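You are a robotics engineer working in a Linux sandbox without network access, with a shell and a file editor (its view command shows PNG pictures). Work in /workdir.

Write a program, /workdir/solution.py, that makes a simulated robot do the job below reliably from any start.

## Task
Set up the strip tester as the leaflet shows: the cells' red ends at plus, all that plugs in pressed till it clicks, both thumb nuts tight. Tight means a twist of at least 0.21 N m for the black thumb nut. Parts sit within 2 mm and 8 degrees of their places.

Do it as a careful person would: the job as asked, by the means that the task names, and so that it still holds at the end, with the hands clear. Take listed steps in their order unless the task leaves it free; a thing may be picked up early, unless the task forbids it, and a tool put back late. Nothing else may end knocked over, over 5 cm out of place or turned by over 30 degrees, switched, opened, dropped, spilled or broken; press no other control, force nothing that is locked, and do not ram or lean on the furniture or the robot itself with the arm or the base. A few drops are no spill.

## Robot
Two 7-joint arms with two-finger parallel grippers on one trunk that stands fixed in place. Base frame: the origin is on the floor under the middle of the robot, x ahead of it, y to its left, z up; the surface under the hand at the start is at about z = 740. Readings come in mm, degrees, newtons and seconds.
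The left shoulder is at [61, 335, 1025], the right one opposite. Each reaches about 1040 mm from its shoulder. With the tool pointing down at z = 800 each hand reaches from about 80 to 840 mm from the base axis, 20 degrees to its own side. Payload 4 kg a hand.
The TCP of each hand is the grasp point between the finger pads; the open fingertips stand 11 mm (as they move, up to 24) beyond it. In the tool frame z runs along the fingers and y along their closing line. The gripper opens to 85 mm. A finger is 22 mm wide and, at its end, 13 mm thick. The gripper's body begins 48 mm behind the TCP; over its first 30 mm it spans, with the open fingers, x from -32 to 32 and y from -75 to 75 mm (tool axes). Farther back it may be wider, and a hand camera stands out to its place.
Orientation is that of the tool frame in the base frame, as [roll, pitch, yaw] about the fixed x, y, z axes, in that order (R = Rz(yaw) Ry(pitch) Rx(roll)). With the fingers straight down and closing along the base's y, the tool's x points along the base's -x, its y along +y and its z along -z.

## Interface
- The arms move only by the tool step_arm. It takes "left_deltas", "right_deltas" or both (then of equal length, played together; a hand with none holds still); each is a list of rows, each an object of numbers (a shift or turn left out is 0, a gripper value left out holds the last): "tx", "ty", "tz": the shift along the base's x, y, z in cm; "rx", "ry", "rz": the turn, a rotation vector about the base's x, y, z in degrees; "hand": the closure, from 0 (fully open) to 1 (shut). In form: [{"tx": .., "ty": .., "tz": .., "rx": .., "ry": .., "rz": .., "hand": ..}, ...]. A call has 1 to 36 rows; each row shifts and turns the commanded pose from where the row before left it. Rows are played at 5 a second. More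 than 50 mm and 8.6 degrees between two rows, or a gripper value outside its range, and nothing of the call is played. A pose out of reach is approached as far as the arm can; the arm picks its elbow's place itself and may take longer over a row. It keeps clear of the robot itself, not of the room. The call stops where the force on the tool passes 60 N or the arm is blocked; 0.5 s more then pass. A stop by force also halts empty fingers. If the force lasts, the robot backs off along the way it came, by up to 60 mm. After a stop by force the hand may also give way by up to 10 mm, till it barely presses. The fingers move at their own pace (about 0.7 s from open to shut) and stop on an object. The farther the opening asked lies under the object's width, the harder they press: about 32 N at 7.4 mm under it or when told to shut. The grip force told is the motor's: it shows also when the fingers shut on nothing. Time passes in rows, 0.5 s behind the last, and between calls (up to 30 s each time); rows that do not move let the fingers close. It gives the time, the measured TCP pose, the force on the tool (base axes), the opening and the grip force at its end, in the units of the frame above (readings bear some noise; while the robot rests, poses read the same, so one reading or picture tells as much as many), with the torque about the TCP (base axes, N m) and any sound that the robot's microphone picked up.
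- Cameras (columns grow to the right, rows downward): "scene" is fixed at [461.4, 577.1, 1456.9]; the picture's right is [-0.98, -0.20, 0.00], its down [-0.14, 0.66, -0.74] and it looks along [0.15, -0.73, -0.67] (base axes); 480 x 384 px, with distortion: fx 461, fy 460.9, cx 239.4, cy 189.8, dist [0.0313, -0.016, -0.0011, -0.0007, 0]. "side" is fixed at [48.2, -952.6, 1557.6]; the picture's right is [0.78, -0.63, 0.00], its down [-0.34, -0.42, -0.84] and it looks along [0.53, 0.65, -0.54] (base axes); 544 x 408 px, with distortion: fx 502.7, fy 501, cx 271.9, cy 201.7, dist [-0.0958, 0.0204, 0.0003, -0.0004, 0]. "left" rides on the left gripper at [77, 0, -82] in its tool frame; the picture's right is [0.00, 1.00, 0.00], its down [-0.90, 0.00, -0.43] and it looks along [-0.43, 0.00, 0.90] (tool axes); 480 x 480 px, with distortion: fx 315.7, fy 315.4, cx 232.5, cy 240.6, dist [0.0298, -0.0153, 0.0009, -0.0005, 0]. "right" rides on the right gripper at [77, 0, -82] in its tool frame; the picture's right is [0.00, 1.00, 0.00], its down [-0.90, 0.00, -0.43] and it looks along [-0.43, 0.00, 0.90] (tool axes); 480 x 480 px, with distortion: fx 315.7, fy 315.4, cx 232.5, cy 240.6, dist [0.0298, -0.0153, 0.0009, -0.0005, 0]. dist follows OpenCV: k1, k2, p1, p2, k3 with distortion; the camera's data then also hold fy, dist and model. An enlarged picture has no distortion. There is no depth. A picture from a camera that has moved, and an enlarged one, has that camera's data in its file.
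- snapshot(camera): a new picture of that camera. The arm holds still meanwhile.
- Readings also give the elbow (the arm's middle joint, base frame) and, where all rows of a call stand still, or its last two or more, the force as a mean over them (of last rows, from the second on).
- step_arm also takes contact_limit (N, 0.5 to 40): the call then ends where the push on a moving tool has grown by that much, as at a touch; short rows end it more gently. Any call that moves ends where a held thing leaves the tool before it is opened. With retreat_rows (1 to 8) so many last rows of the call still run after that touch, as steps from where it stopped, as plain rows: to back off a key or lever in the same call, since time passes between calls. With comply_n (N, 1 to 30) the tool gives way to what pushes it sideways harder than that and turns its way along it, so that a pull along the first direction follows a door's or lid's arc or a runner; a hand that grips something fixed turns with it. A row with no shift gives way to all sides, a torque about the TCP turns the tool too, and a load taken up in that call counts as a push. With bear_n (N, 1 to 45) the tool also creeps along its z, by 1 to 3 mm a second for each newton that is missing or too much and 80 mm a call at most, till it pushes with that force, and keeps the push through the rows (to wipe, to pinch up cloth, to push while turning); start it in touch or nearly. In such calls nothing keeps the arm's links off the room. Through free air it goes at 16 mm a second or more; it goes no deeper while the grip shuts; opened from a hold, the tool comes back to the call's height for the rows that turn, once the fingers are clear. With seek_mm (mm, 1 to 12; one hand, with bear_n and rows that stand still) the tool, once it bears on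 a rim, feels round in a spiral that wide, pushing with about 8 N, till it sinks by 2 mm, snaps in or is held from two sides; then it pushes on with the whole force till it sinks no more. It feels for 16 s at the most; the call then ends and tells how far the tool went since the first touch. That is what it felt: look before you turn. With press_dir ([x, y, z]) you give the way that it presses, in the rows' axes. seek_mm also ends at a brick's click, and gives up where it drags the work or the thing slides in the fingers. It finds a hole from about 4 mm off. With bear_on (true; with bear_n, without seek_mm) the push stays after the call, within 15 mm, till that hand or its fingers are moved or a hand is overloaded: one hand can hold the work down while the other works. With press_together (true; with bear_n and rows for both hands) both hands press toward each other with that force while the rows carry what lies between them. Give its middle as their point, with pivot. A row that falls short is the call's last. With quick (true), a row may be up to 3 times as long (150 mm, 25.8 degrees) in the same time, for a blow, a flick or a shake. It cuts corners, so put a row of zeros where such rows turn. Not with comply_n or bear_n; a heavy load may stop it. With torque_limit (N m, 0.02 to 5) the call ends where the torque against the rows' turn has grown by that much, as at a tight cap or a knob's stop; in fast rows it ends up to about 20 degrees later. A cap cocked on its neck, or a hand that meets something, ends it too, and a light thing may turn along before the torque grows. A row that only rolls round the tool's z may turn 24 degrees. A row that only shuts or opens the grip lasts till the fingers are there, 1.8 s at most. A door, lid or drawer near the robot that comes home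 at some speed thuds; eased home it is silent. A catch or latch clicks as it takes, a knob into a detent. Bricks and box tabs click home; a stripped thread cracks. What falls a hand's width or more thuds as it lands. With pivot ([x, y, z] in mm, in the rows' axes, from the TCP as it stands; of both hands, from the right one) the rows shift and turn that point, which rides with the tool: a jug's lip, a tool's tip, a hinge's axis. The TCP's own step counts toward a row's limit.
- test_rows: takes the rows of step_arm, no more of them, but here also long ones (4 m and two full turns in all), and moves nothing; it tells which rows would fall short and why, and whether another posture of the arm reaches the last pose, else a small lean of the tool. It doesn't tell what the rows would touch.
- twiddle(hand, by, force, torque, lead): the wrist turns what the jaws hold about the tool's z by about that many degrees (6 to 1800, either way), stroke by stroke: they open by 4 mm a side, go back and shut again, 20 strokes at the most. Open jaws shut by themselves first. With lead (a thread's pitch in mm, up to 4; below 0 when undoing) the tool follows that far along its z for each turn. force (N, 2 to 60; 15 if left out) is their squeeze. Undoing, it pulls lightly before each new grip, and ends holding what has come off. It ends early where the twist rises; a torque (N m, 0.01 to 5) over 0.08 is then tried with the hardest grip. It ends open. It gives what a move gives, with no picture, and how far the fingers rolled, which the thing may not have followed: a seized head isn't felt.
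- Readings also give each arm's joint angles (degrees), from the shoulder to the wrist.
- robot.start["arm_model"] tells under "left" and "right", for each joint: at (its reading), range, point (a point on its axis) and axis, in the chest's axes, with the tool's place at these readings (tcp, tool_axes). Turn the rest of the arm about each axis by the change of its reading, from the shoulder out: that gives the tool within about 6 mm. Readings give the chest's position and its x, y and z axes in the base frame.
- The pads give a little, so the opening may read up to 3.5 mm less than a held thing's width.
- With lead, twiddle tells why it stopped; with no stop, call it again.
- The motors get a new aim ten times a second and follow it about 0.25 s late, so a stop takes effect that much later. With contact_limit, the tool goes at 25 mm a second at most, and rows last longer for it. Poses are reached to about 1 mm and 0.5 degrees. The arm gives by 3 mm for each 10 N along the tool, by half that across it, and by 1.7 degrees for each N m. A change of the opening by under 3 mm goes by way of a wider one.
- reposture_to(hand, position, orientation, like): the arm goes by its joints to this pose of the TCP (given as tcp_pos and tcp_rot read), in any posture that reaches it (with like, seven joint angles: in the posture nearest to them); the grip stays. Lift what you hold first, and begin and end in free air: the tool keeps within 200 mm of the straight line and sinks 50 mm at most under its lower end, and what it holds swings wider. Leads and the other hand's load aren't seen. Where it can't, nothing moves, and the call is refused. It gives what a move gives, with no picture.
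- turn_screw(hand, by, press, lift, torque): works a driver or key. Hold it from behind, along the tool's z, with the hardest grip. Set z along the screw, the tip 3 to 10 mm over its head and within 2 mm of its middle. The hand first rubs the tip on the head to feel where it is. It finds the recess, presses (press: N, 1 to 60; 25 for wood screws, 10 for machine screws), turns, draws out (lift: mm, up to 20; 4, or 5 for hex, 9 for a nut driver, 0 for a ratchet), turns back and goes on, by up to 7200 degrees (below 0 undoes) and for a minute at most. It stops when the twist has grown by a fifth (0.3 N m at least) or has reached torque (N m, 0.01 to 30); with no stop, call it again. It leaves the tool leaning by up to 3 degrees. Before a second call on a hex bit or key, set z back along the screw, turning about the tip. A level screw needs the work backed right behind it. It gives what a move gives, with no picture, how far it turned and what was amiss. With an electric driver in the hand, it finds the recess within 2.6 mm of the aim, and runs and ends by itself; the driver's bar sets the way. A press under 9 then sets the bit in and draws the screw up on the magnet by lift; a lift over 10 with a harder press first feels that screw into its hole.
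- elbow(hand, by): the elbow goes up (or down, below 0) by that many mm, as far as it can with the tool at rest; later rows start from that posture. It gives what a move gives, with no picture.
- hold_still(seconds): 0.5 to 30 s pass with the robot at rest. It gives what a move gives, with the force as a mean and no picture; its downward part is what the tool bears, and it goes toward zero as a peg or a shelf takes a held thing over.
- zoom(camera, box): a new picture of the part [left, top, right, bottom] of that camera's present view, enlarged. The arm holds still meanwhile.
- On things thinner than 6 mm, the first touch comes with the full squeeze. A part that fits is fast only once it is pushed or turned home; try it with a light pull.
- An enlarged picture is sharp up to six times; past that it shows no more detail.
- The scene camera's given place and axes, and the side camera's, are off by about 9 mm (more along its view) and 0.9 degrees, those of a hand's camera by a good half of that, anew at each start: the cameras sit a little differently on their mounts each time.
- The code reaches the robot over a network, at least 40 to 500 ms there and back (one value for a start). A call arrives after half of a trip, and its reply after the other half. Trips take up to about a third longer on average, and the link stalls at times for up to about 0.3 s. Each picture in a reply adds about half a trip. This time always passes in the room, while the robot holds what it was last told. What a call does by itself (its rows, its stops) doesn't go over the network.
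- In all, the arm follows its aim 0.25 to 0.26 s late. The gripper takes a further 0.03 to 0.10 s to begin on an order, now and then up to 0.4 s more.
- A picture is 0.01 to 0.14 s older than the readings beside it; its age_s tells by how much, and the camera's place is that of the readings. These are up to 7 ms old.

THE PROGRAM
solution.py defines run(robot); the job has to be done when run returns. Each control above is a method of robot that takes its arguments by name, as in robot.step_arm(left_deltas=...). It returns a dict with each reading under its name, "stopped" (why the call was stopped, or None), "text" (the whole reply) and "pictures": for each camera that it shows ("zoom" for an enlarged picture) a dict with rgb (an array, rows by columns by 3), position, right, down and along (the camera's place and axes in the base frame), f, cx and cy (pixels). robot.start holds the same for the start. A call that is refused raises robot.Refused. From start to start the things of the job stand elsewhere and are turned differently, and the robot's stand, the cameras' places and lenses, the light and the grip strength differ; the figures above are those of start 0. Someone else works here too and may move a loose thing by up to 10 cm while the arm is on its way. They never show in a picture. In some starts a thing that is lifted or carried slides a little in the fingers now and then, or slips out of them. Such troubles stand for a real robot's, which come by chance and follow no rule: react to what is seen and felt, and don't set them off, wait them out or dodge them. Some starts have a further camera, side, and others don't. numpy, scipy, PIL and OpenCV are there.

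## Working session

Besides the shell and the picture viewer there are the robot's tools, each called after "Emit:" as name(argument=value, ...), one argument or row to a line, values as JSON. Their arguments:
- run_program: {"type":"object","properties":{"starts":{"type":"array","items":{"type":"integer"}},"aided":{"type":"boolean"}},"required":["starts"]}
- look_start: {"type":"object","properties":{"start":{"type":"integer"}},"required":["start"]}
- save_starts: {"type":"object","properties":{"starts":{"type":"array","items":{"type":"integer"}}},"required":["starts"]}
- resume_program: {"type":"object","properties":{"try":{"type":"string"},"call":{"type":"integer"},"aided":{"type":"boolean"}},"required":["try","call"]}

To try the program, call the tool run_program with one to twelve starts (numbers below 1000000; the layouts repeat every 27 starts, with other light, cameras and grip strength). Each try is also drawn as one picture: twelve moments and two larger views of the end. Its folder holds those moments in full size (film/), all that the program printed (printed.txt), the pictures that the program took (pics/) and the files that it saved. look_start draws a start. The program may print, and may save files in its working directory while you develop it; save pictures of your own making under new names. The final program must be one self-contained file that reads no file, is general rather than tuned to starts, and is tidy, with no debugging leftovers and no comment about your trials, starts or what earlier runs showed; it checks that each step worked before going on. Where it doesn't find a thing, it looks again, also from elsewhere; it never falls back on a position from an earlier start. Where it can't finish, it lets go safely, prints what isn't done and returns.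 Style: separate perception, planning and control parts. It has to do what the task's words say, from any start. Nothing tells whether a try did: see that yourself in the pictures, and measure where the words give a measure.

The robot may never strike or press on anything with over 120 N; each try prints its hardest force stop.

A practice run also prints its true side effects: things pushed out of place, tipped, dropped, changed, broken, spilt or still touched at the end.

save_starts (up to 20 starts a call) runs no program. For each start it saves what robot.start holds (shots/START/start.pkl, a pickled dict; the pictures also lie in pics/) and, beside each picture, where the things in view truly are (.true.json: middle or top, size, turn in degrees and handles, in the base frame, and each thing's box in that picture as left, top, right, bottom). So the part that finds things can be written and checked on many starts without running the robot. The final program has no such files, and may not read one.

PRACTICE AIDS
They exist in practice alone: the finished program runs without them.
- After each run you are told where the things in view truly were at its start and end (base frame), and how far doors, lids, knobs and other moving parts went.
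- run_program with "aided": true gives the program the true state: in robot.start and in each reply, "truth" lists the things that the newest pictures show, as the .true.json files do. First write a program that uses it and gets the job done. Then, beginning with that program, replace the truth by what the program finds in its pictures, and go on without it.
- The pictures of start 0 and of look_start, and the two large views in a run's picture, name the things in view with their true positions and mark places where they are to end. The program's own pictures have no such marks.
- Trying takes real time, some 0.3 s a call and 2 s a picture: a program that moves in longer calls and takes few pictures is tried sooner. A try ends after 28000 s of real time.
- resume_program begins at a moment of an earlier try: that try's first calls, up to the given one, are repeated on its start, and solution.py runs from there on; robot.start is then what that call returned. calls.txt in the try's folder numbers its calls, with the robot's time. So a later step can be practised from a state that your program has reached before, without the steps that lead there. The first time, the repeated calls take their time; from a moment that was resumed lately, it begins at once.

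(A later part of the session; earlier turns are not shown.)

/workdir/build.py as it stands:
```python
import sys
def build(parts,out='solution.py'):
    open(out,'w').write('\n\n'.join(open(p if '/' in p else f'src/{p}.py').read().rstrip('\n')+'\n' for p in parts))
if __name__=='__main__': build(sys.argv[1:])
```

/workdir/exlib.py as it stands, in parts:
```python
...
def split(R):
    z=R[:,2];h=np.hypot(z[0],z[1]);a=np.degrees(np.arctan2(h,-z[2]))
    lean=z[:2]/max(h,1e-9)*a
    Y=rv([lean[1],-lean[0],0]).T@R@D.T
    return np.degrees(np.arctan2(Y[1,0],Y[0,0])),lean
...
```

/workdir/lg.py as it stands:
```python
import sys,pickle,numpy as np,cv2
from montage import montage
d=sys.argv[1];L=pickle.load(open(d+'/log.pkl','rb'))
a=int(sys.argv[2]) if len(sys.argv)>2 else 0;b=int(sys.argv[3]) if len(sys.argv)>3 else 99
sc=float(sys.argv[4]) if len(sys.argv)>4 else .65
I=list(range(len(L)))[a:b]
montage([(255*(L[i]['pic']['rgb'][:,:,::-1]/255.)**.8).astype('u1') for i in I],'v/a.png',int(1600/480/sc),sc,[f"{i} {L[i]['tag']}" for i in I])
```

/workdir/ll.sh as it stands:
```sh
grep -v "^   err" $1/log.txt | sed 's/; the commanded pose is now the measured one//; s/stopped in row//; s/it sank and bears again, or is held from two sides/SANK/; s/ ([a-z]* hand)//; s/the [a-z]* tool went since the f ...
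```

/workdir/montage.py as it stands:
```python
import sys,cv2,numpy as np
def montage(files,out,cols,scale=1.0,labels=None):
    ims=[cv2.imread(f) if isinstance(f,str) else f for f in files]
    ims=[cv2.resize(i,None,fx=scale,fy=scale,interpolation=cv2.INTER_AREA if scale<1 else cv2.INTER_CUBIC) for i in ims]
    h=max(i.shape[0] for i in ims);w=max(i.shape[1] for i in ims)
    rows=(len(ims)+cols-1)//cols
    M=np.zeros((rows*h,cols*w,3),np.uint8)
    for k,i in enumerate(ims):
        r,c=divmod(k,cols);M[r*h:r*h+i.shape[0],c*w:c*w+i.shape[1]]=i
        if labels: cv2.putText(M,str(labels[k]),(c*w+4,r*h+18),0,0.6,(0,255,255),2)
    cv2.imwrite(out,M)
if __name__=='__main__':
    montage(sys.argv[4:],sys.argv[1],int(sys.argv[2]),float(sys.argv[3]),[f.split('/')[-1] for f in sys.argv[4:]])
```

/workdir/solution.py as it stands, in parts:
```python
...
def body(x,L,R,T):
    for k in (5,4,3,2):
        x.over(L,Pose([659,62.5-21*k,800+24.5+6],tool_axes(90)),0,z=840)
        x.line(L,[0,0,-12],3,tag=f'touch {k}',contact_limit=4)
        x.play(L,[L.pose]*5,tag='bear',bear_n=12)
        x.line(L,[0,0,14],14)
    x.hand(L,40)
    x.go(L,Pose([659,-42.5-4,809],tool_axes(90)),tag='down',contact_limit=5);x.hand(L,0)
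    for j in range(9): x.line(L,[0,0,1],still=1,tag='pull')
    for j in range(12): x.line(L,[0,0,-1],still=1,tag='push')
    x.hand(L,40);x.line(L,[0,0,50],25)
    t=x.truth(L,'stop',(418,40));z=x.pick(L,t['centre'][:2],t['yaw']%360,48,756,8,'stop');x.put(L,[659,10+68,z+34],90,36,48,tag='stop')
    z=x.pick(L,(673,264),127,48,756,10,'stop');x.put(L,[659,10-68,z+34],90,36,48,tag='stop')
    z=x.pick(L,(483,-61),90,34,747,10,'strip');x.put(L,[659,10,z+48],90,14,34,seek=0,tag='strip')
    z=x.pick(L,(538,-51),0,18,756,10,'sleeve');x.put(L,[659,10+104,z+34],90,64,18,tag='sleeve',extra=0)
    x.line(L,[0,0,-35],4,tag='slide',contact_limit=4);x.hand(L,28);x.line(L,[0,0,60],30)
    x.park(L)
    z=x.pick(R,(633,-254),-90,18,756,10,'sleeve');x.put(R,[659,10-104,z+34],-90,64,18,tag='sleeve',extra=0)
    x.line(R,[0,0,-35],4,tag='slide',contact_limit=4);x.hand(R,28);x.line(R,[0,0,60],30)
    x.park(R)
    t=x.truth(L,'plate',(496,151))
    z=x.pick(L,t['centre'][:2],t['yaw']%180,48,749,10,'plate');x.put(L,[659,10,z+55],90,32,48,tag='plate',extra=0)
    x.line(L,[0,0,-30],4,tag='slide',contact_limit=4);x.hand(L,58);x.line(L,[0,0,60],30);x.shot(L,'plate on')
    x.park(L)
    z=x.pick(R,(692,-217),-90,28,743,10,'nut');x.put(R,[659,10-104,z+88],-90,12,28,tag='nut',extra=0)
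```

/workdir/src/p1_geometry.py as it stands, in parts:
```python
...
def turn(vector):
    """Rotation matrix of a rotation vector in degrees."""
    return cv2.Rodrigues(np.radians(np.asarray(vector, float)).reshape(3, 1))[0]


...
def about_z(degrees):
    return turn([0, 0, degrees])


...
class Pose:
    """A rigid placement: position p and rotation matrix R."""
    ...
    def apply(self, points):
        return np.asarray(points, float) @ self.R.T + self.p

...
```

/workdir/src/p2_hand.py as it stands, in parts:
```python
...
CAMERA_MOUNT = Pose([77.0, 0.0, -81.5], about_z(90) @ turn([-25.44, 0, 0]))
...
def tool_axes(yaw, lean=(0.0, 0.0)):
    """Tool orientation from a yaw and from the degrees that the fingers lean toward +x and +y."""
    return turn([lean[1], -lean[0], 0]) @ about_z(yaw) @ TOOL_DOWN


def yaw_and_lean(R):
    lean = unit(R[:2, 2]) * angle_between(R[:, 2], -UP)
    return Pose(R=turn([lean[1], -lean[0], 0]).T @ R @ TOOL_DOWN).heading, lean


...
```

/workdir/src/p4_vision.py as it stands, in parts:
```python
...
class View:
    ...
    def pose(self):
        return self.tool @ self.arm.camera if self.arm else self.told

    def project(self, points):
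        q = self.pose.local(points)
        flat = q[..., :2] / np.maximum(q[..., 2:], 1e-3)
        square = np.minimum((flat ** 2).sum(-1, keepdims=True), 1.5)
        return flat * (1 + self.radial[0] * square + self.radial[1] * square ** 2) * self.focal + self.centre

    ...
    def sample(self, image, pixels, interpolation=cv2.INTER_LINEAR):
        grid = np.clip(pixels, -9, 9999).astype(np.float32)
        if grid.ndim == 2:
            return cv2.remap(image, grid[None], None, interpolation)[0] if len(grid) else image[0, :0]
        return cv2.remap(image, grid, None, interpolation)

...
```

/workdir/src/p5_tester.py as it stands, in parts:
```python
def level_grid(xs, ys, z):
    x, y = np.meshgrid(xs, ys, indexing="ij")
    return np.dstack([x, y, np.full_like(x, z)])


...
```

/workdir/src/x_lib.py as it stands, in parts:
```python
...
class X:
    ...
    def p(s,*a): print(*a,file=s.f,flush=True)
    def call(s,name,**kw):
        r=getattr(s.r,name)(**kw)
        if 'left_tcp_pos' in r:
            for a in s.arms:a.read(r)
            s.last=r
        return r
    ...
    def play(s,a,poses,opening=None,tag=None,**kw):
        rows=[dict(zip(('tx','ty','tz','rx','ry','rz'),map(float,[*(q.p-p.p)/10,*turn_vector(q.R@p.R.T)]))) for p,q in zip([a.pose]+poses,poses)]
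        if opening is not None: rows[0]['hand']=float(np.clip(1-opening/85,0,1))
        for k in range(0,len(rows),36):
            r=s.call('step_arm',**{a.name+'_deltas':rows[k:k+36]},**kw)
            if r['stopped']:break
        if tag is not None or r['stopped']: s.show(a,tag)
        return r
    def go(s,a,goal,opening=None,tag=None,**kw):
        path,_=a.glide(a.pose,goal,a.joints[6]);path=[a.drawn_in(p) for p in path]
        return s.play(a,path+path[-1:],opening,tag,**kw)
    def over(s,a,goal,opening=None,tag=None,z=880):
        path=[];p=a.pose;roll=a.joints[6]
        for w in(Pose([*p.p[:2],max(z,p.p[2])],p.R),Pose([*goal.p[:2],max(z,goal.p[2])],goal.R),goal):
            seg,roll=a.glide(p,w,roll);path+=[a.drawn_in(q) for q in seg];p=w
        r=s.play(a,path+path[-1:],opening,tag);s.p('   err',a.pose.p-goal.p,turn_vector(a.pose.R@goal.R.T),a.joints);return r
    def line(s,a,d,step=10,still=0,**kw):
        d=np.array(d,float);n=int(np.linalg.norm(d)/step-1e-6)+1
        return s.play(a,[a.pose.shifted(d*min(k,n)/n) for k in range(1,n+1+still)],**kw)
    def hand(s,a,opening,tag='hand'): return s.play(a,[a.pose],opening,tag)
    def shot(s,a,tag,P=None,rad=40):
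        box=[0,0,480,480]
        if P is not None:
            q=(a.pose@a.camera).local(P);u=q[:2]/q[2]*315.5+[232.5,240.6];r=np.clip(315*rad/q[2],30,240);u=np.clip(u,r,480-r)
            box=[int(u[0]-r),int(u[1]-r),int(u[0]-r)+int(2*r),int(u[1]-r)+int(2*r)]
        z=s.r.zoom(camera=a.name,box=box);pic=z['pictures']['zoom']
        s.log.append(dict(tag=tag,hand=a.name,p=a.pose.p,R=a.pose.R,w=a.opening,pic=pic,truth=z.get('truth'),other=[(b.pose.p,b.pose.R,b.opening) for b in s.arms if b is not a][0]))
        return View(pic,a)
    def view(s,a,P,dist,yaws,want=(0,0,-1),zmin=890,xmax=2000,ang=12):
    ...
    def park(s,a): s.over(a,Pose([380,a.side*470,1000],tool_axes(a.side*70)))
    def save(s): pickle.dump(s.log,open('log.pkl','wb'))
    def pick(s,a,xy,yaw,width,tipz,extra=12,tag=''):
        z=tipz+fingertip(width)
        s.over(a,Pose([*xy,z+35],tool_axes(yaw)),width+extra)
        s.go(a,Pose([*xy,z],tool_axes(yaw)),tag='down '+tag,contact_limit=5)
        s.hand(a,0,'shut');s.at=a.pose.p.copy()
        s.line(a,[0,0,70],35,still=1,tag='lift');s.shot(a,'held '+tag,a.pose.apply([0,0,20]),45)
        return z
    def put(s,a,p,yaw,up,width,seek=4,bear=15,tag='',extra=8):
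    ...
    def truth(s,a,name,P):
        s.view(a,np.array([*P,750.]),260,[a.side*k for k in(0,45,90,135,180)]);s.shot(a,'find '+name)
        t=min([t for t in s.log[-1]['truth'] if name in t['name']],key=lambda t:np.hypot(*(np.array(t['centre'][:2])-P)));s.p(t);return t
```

View /workdir/v/a.png

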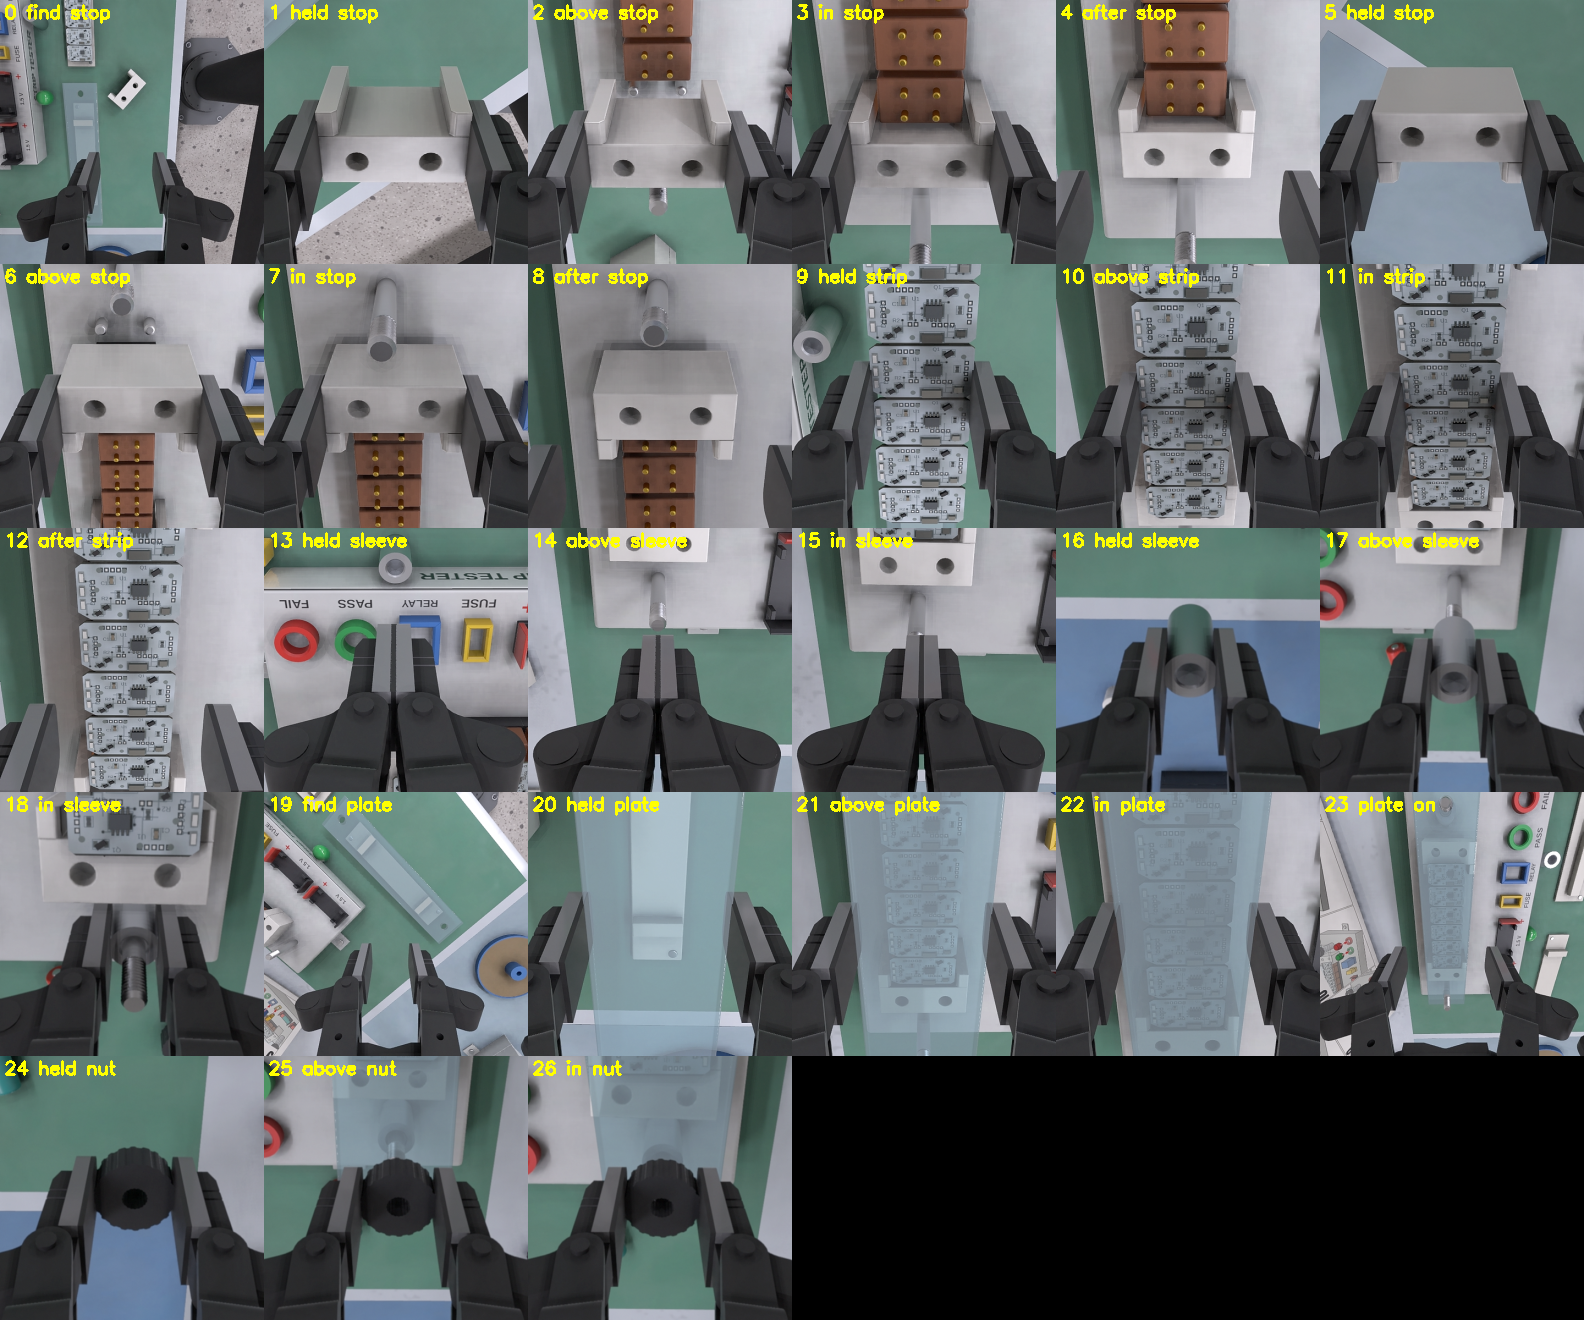

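```bash
cd /workdir && cat >> src/x_lib.py <<'E'
    def blob(s,a,P,f,z=765):
        P=np.array([*P,z],float)
        for k in range(2):
            s.view(a,P,190,[a.side*k for k in(0,45,90,135,180)],ang=0,zmin=850);v=s.shot(a,'blob',P,45)
            xs,ys=P[0]+np.arange(-30,30,.25),P[1]+np.arange(-30,30,.25)
            r,g,b=np.moveaxis(v.sample(v.rgb,v.project(level_grid(xs,ys,z))).astype('f4'),2,0)
            c=max(cv2.findContours(cv2.morphologyEx(f(r,g,b).astype('u1'),cv2.MORPH_CLOSE,np.ones((9,9))),cv2.RETR_EXTERNAL,cv2.CHAIN_APPROX_NONE)[0],key=cv2.contourArea)
            (j,i),(w,h),ang=cv2.minAreaRect(c);B=cv2.boxPoints(((j,i),(w,h),ang));e=max([B[1]-B[0],B[2]-B[1]],key=np.linalg.norm)
            P=np.array([xs[0]+i/4,ys[0]+j/4,z]);yaw=np.degrees(np.arctan2(e[0],e[1]));s.p('blob',P,yaw,w/4,h/4)
        return P[:2],yaw
E
cat > src/x_e1.py <<'E'
def run(robot):
    x=X(robot);L,R=x.arms;T=Pose([625,10,774])
    e=[-1.1,.1,-8.6,-.13,.22,-.55];R.camera=CAMERA_MOUNT@Pose(e[:3],turn(e[3:]))
    try: body(x,L,R,T)
    finally: x.save()
def body(x,L,R,T):
    for k in (5,4,3):
        x.over(L,Pose([659,62.5-21*k,800+24.5+4],tool_axes(90)),0,z=835)
        x.line(L,[0,0,-12],3,tag=f'touch {k}',contact_limit=6)
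    z=x.pick(L,(673,264),127,48,756,10,'stop');x.put(L,[659,10+70,z+34],270,36,48,tag='stop',seek=0)
    x.park(L)
    z=x.pick(R,(418,40),-221,48,756,8,'stop');x.put(R,[659,10-70,z+34],-90,36,48,tag='stop',seek=0)
    z=x.pick(R,(633,-254),-90,18,756,10,'sleeve');x.put(R,[659,10-104,z+34],-90,64,18,tag='sleeve',seek=0,extra=0)
    if R.pose.p[2]>820: x.play(R,[R.pose]*3,tag='seek',bear_n=8,seek_mm=3)
    x.hand(R,28);x.line(R,[0,0,60],30)
    x.park(R)
    z=x.pick(L,(483,-61),90,34,747,10,'strip');x.put(L,[659,10,z+48],90,14,34,seek=0,tag='strip')
    z=x.pick(L,(538-3,-51),0,18,756,10,'sleeve');x.put(L,[659,10+104+3,z+34],90,64,18,tag='sleeve',extra=0,seek=0)
    if L.pose.p[2]>820: x.play(L,[L.pose]*3,tag='seek',bear_n=8,seek_mm=3)
    x.hand(L,28);x.line(L,[0,0,60],30)
    t=x.truth(L,'plate',(496,151))
    z=x.pick(L,t['centre'][:2],t['yaw']%180,48,749,10,'plate');x.put(L,[659,10,z+55],90,32,48,tag='plate',extra=0,seek=0)
    if L.pose.p[2]>828: x.play(L,[L.pose]*3,tag='seek',bear_n=8,seek_mm=3)
    x.hand(L,58);x.line(L,[0,0,60],30);x.shot(L,'plate on')
    x.park(L)
    z=x.pick(R,(692,-217),-90,28,743,10,'nut');x.put(R,[659,10-104,z+88],-90,12,28,tag='nut',extra=0,seek=0)
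    x.play(R,[R.pose]*8,tag='bear',bear_n=4)
    for k in range(4):
        r=x.call('twiddle',hand='right',by=720,lead=1.25,torque=.3);x.p({k:v for k,v in r.items() if not k.startswith(('left','right_j','right_e','chest','truth','text'))})
        v=x.shot(R,'twiddled',R.pose.apply([0,0,20]),50);x.p([t for t in x.log[-1]['truth'] if 'nut' in t['name']])
        if r['stopped'] or 'twist' in r['text']: break
E
python3 build.py p0_head p1_geometry p2_hand p3_kit p4_vision p5_tester x_model x_lib x_e1
```

```text
(no output)
```

Emit:
resume_program(
  try="009_start4",
  call=117,
  aided=true,
)

```text
start 4: the program ran to its end; ended at 550 s after 106 calls; force stops 0; side effects: none; picture: runs/011_start4/film.png
truly, at the start (base frame, mm): white end stop middle [418.0, 40.0, 756.0], turned 139.0 degrees; spacer sleeve middle [633.0, -254.0, 756.0], turned 92.0 degrees; white end stop middle [673.0, 264.0, 756.0], turned -53.0 degrees; spacer sleeve middle [538.0, -51.0, 756.0], turned -69.0 degrees; sample strip middle [483.0, -61.0, 755.0], turned -90.0 degrees; clear press plate middle [485.0, 150.0, 756.0], turned -90.0 degrees; brown probe block middle [410.0, 247.0, 752.0], turned -56.0 degrees; brown probe block middle [544.0, 234.0, 752.0], turned -67.0 degrees; brown probe block middle [600.0, 284.0, 752.0], turned -51.0 degrees; brown probe block middle [421.0, 109.0, 752.0], turned 148.0 degrees; brown probe block middle [372.0, 112.0, 752.0], turned -90.0 degrees; brown probe block middle [603.0, 197.0, 752.0], turned 55.0 degrees; black thumb nut middle [692.0, -217.0, 747.0], turned 4.0 degrees; black thumb nut middle [781.0, -233.0, 747.0], turned 176.0 degrees; teal round cell middle [389.0, -194.0, 747.0], turned 138.0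 degrees; teal round cell middle [620.0, -185.0, 747.0], turned 103.0 degrees
truly, at the end (base frame, mm): white end stop middle [659.0, -60.0, 790.0], turned -90.0 degrees; spacer sleeve middle [659.0, -93.0, 790.0], turned 92.0 degrees; white end stop middle [659.0, 78.0, 790.0], turned 90.0 degrees; spacer sleeve middle [659.0, 114.0, 790.0], turned 19.0 degrees; sample strip middle [659.0, 9.0, 803.0], turned -90.0 degrees; clear press plate middle [481.0, 150.0, 756.0], turned -89.0 degrees; brown probe block middle [659.0, 62.0, 788.0], turned -90.0 degrees; brown probe block middle [659.0, 41.0, 788.0], turned -90.0 degrees; brown probe block middle [659.0, 20.0, 788.0], turned -90.0 degrees; brown probe block middle [659.0, 0.0, 788.0], turned 90.0 degrees; brown probe block middle [659.0, -22.0, 788.0], turned -90.0 degrees; brown probe block middle [659.0, -42.0, 788.0], turned 90.0 degrees; black thumb nut middle [659.0, -94.0, 822.0], turned 25.0 degrees; black thumb nut middle [781.0, -233.0, 747.0], turned 176.0 degrees; teal round cell middle [389.0, -194.0, 747.0], turned 138.0 degrees; teal round cell middle [620.0, -185.0, 747.0], turned 103.0 degrees
```

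```bash
cd /workdir && sh ll.sh runs/011_start4 700 | grep -v "^lift\|^open\|^hand\|^above"; python3 lg.py runs/011_start4 0 40 .55
```

```text
touch 5 t 180.1 l [659.7 -42.7 824. ] 89.9 [-0.1 -0.2] F [0.8 0.3 1.1] w 0.1 23.0 4: TOUCH
touch 4 t 183.3 l [658.6 -21.7 823.7] 90.3 [-0. 0.3] F [-1. 0.9 0.4] w 0.1 22.6 4: TOUCH
touch 3 t 186.7 l [658.9 0. 823.9] 89.8 [-0. -0.2] F [-1. 0.8 1.7] w 0.1 22.9 4: TOUCH ['heard: snap']
down stop t 192.2 l [673. 263.7 776.8] 126.9 [0.1 0.2] F [-0.2 -0.2 -0.4] w 57.8 0.0
shut t 194.2 l [673.1 263.8 777. ] 127.2 [ 0.1 -0.3] F [-0.4 0.3 -0.7] w 48.2 32.4
touch (want [659. 80. 811.3]) t 205.9 l [659.5 79.7 811.1] -89.9 [0.1 0.2] F [ 0.6 -0.8 0.2] w 48.2 32.7 10: TOUCH
down stop t 223.9 r [417. 39.3 778. ] 139.0 [-0.1 -0.1] F [ 0.5 1. -0.5] w 56.4 0.0
shut t 225.6 r [417.1 39.3 778.1] 139.0 [-0. -0.] F [-0.7 -1. -0.3] w 47.9 32.2
touch (want [659. -60. 811.3]) t 237.3 r [659.3 -60. 812.1] -89.8 [0.1 0.1] F [ 0.4 0.2 -0.3] w 47.9 32.9 10: TOUCH
down sleeve t 245.6 r [ 633. -254.4 780.1] -90.3 [-0. -0.2] F [-0.2 0.9 0.4] w 28.6 0.0
shut t 246.8 r [ 633.1 -254.3 780.5] -90.3 [ 0.1 -0.2] F [0. 0.1 0.2] w 17.0 32.6
touch (want [659. -94. 814.5]) t 257.2 r [658.9 -94. 814.6] -90.0 [-0.1 -0.2] F [ 0.4 -0.6 -0.1] w 17.0 33.0 17: TOUCH
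down strip t 270.7 l [483.2 -60. 769.9] 90.3 [-0. 0.2] F [-0.6 -0.3 -0.2] w 44.3 0.0
shut t 272.1 l [483.1 -59.7 770.3] 90.3 [ 0. -0.4] F [ 1. 0.7 -0.7] w 34.6 32.4
touch (want [659. 10. 818.3]) t 280.3 l [659.3 10.3 819.8] 90.1 [ 0. -0.2] F [-0.4 0.6 0.8] w 34.0 32.8 5: TOUCH
down sleeve t 290.0 l [535.8 -51. 780.8] 0.2 [-0.2 0.1] F [-0.3 -0.7 0.1] w 27.9 0.1
shut t 291.4 l [535.9 -50.9 781. ] 0.2 [-0.2 0.1] F [0.1 0.5 0.4] w 17.2 32.7
touch (want [659. 117. 814.5]) t 300.2 l [658.7 116.6 872.1] 89.9 [0.1 0.1] F [0.3 0.4 1. ] w 17.2 32.9 4: TOUCH
seek t 311.4 l [659. 111.7 814.7] 89.8 [-0.2 0.1] F [-0.9 -0.4 0.9] w 17.2 33.1 3: SANK ['went: [0.1, -4.7, -57.0]']
{'name': 'clear press plate', 'centre': [485.0, 150.0, 756.0], 'size': [238.0, 48.0, 8.0], 'yaw': -89.0, 'tilt': 0, 'foot_top_z': [752.0, 760.0]}
down plate t 320.8 l [485.4 150.4 769.6] 90.7 [ 0.1 -0.2] F [0.2 1.1 0.1] w 58.3 0.0
shut t 322.5 l [485.5 150.4 769.8] 91.2 [ 0.1 -0.2] F [-0.5 0.8 -0.4] w 48.0 32.4
touch (want [659. 10. 825.3]) t 332.2 l [658.8 8.7 831.5] 89.9 [0.1 0.3] F [ 0.9 -1.3 1.7] w 0.2 23.4 9: TOUCH
seek t 349.9 l [659. 5.9 830.1] 90.8 [0.5 0.2] F [1.7 2.5 6.8] w 0.2 23.3 ['went: [0.5, -2.7, -1.0]']
down nut t 364.0 r [ 691. -217.1 767.2] -90.2 [0.1 0.1] F [-0.2 0. -0.4] w 38.2 0.1
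shut t 365.2 r [ 691.2 -217.1 767.6] -90.2 [0.1 0.1] F [0.1 0.5 0.4] w 27.8 33.4
touch (want [659. -94. 854.9]) t 372.5 r [659.3 -94.1 852. ] -89.7 [-0.2 -0. ] F [ 0.3 -0.2 -0.3] w 27.7 33.2
bear t 375.2 r [659.2 -93.7 849.7] -89.7 [-0.2 -0. ] F [-3.1 0.8 4.7] w 27.7 32.6
{'stopped': None, 't': 424.3, 'right_tcp_pos': [659.4, -94.2, 848.2], 'right_tcp_rot': [179.2, -0.2, -89.5], 'right_contact_force': [-0.5, -1.3, 0.2], 'right_mean force': [0.17, 0.23, -0.05], 'right_wrist_torque': [0.0, 0.01, -0.01], 'right_gripper_width': 41.6, 'right_grip_force': 0.1, 'fingers rolled': 720.0, 'strokes': 5, 'pictures': {}}
[{'name': 'black thumb nut', 'centre': [659.0, -94.0, 827.0], 'size': [28.0, 28.0, 15.0], 'yaw': 22.0, 'tilt': 0, 'foot_top_z': [820.0, 835.0]}, {'name': 'black thumb nut', 'centre': [781.0, -233.0, 747.0], 'size': [28.0, 28.0, 15.0], 'yaw': 176.0, 'tilt': 0, 'foot_top_z': [740.0, 755.0]}]
{'stopped': None, 't': 483.2, 'right_tcp_pos': [659.2, -92.9, 847.2], 'right_tcp_rot': [178.8, 0.0, -89.5], 'right_contact_force': [0.1, -0.1, 0.8], 'right_mean force': [-0.09, -0.24, 0.11], 'right_wrist_torque': [-0.01, -0.02, 0.05], 'right_gripper_width': 41.0, 'right_grip_force': 0.0, 'fingers rolled': 720.0, 'strokes': 5, 'pictures': {}}
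[{'name': 'black thumb nut', 'centre': [659.0, -94.0, 825.0], 'size': [28.0, 28.0, 15.0], 'yaw': 18.0, 'tilt': 0, 'foot_top_z': [817.0, 832.0]}, {'name': 'black thumb nut', 'centre': [781.0, -233.0, 747.0], 'size': [28.0, 28.0, 15.0], 'yaw': 176.0, 'tilt': 0, 'foot_top_z': [740.0, 755.0]}]
{'stopped': 'the twist at the wrist rose to the torque asked for', 't': 549.6, 'right_tcp_pos': [659.5, -94.2, 844.8], 'right_tcp_rot': [179.5, 1.7, -22.0], 'right_contact_force': [0.4, -0.2, -0.2], 'right_mean force': [-0.07, 0.23, 0.19], 'right_wrist_torque': [0.0, 0.01, -0.01], 'right_gripper_width': 41.0, 'right_grip_force': 0.1, 'fingers rolled': 683.0, 'strokes': 6, 'pictures': {}}
[{'name': 'black thumb nut', 'centre': [659.0, -94.0, 822.0], 'size': [28.0, 28.0, 15.0], 'yaw': 25.0, 'tilt': 0, 'foot_top_z': [815.0, 830.0]}, {'name': 'black thumb nut', 'centre': [781.0, -233.0, 747.0], 'size': [28.0, 28.0, 15.0], 'yaw': 176.0, 'tilt': 0, 'foot_top_z': [740.0, 755.0]}]
```

View /workdir/v/a.png

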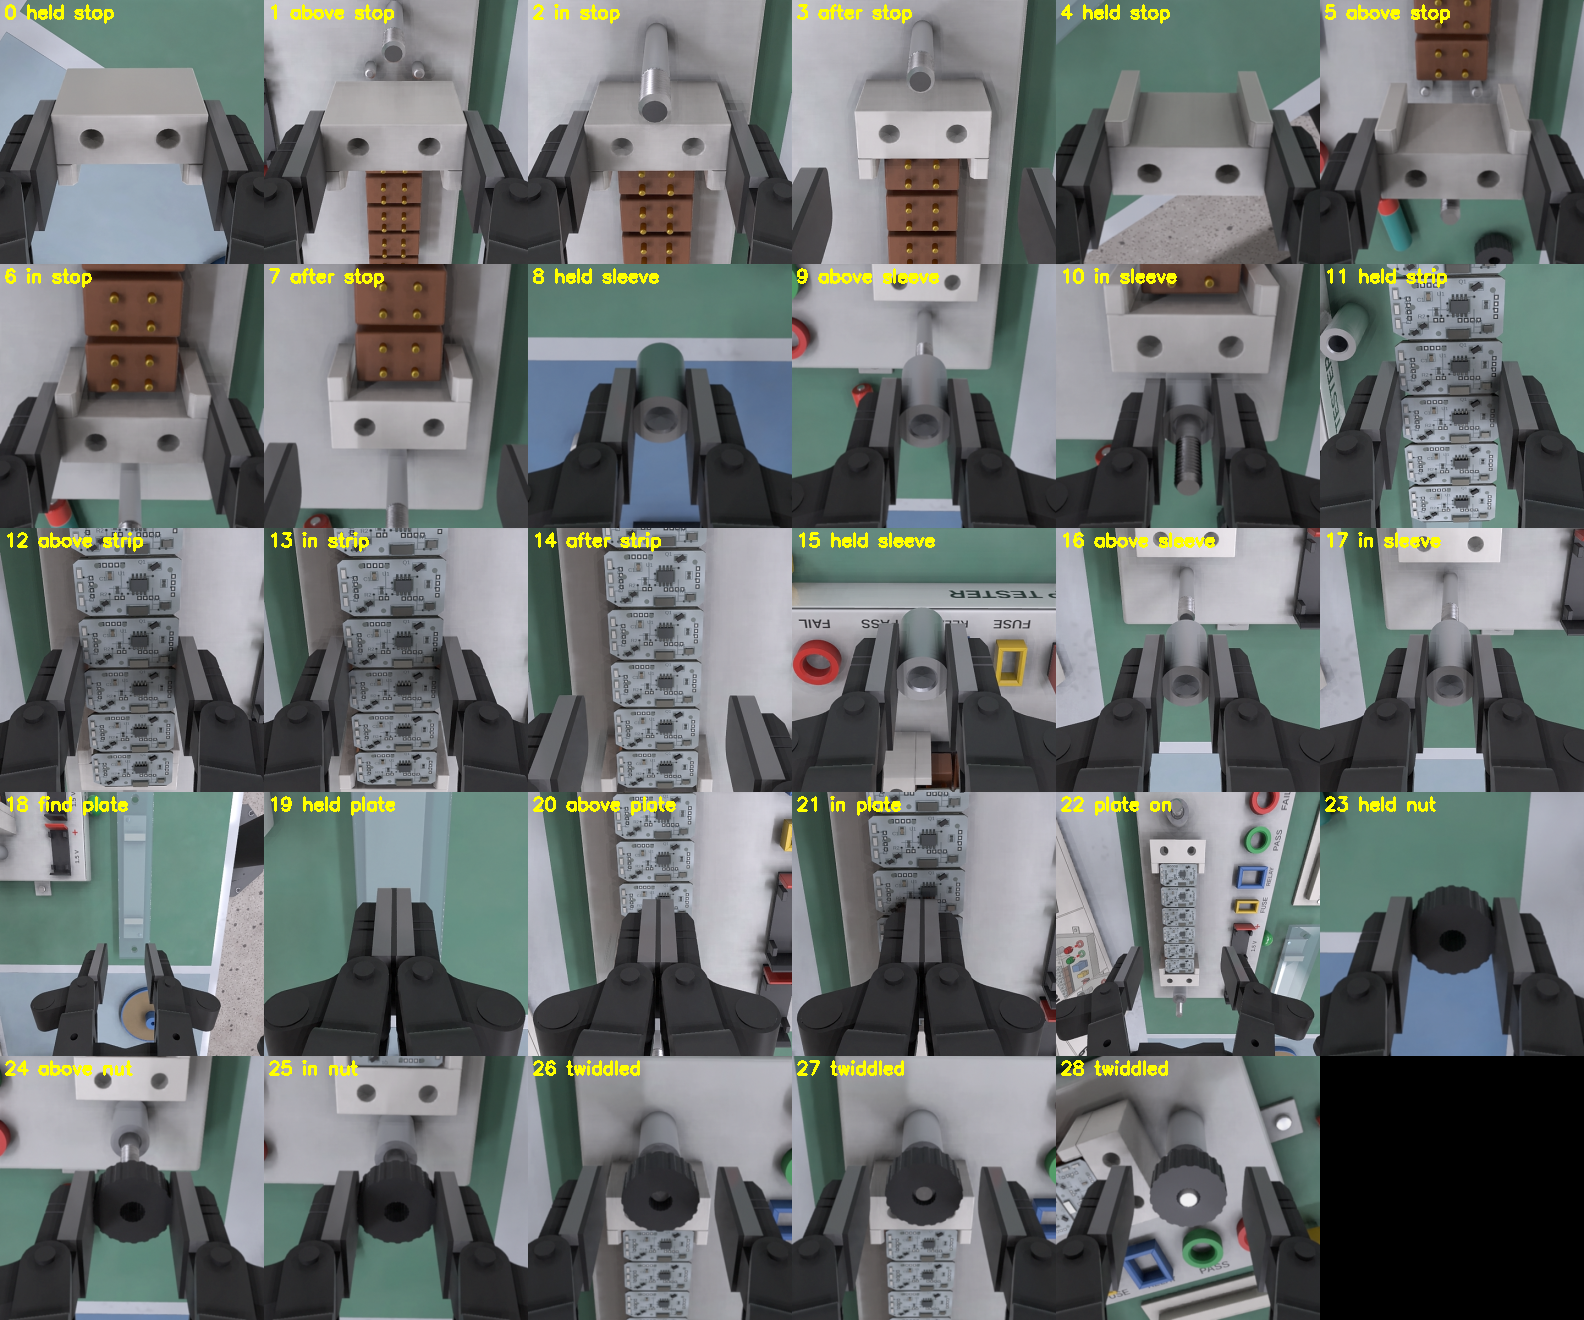

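```bash
cd /workdir && tail -2 runs/011_start4/calls.txt; cat > src/x_e1.py <<'E'
def run(robot):
    x=X(robot);L,R=x.arms;T=Pose([625,10,774])
    e=[-1.1,.1,-8.6,-.13,.22,-.55];R.camera=CAMERA_MOUNT@Pose(e[:3],turn(e[3:]))
    try: body(x,L,R,T)
    finally: x.save()
def side(x,L,R):
    x.over(R,Pose([450,-50,960],tool_axes(-90)))
    P=R.pose.apply([0,0,25]);Rr=tool_axes(90,(0,-75));g=Pose(P-Rr[:,2]*230-Rr@CAMERA_MOUNT.p,Rr)
    x.go(L,g);x.shot(L,'side',P,35)
    x.go(R,Pose([450,-50,960],tool_axes(-180)));x.shot(L,'side',P,35)
    x.go(L,Pose([380,470,1000],tool_axes(70)))
def body(x,L,R,T):
    N=np.array([659,-94,822.])
    def spin(a,n=1,still=2,**kw):
        p=R.pose;x.play(R,[Pose(N+about_z(a*min(k,n)/n)@(p.p-N),about_z(a*min(k,n)/n)@p.R) for k in range(1,n+1+still)],**kw)
        x.p('spin',a,round(yaw_and_lean(R.pose.R)[0],1),[round(float(t),3) for t in R.torque],R.force,x.last['stopped'],[l for l in x.last['text'].split('\n') if 'heard' in l or 'mean' in l][-1:])
    x.go(R,Pose([659,-94,842],tool_axes(-60)),38);x.hand(R,0)
    for k in range(6): spin(3)
    spin(30,4)
    spin(-90,12,0,torque_limit=.15)
    spin(0)
    for k in range(22):
        spin(-3)
        if 'crack' in x.last['text']:break
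    x.hand(R,40);x.line(R,[0,0,50],25)
    t=x.truth(R,'cell',(620,-185))
    z=x.pick(R,t['centre'][:2],t['yaw']-360,14,742,10,'cell');x.put(R,[581,10+40,z+37],-90,24,14,tag='cell',extra=0,seek=0)
    for j in range(10):
        x.line(R,[0,0,-1.5],still=1,tag='push')
        if R.force[2]>25:break
    x.shot(R,'cell in',R.pose.apply([0,0,20]),50);x.hand(R,22);x.line(R,[0,0,50],25);x.shot(R,'cell after',np.array([581,50,785]),50)
    for name,P,f,w,tip,sock in(('relay',(413,-112),lambda r,g,b:(b>1.2*g)&(b>1.3*r),28,760,-47),('fuse',(533,-125),lambda r,g,b:(r>1.5*b)&(g>1.3*b),22,757,-14),('red',(457,-275),lambda r,g,b:(r>1.5*g)&(r>1.5*b),20,752,-117)):
        P,yaw=x.blob(R,P,f)
        if name=='red': yaw=0
        yaw=(yaw+90)%180-180
        z=x.pick(R,P,yaw,w,tip,8,name);side(x,L,R);x.put(R,[581,10+sock,z+35],-90,16,w,tag=name,extra=0,seek=0)
        for j in range(10):
            x.line(R,[0,0,-1.5],still=1,tag='push')
            if R.force[2]>10:break
        x.hand(R,w+8);x.line(R,[0,0,50],25,tag='up');x.shot(R,'after',np.array([581,10+sock,795]),50)
E
python3 build.py p0_head p1_geometry p2_hand p3_kit p4_vision p5_tester x_model x_lib x_e1
```

```text
222 549.6 s twiddle
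223 549.9 s zoom
```

Emit:
resume_program(
  try="011_start4",
  call=222,
  aided=true,
)

```text
start 4: the program ran to its end; ended at 717 s after 147 calls; force stops 0; side effects: none; picture: runs/012_start4/film.png
truly, at the start (base frame, mm): white end stop middle [418.0, 40.0, 756.0], turned 139.0 degrees; spacer sleeve middle [633.0, -254.0, 756.0], turned 92.0 degrees; white end stop middle [673.0, 264.0, 756.0], turned -53.0 degrees; spacer sleeve middle [538.0, -51.0, 756.0], turned -69.0 degrees; sample strip middle [483.0, -61.0, 755.0], turned -90.0 degrees; clear press plate middle [485.0, 150.0, 756.0], turned -90.0 degrees; brown probe block middle [410.0, 247.0, 752.0], turned -56.0 degrees; brown probe block middle [544.0, 234.0, 752.0], turned -67.0 degrees; brown probe block middle [600.0, 284.0, 752.0], turned -51.0 degrees; brown probe block middle [421.0, 109.0, 752.0], turned 148.0 degrees; brown probe block middle [372.0, 112.0, 752.0], turned -90.0 degrees; brown probe block middle [603.0, 197.0, 752.0], turned 55.0 degrees; black thumb nut middle [692.0, -217.0, 747.0], turned 4.0 degrees; black thumb nut middle [781.0, -233.0, 747.0], turned 176.0 degrees; teal round cell middle [389.0, -194.0, 747.0], turned 138.0 degrees; teal round cell middle [620.0, -185.0, 747.0], turned 103.0 degrees
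truly, at the end (base frame, mm): white end stop middle [659.0, -59.0, 790.0], turned -90.0 degrees; spacer sleeve middle [659.0, -93.0, 790.0], turned 92.0 degrees; white end stop middle [660.0, 79.0, 790.0], turned 90.0 degrees; spacer sleeve middle [660.0, 114.0, 790.0], turned 20.0 degrees; sample strip middle [659.0, 9.0, 803.0], turned -91.0 degrees; clear press plate middle [661.0, 9.0, 823.0], turned -91.0 degrees; brown probe block middle [659.0, 62.0, 788.0], turned -90.0 degrees; brown probe block middle [659.0, 42.0, 788.0], turned -90.0 degrees; brown probe block middle [659.0, 20.0, 788.0], turned -90.0 degrees; brown probe block middle [659.0, 0.0, 788.0], turned 90.0 degrees; brown probe block middle [659.0, -22.0, 788.0], turned -90.0 degrees; brown probe block middle [659.0, -42.0, 788.0], turned 90.0 degrees; black thumb nut middle [659.0, -94.0, 824.0], turned 168.0 degrees; black thumb nut middle [781.0, -233.0, 747.0], turned 176.0 degrees; teal round cell middle [389.0, -194.0, 747.0], turned 138.0 degrees; teal round cell middle [581.0, 48.0, 784.0], turned -90.0 degrees
```

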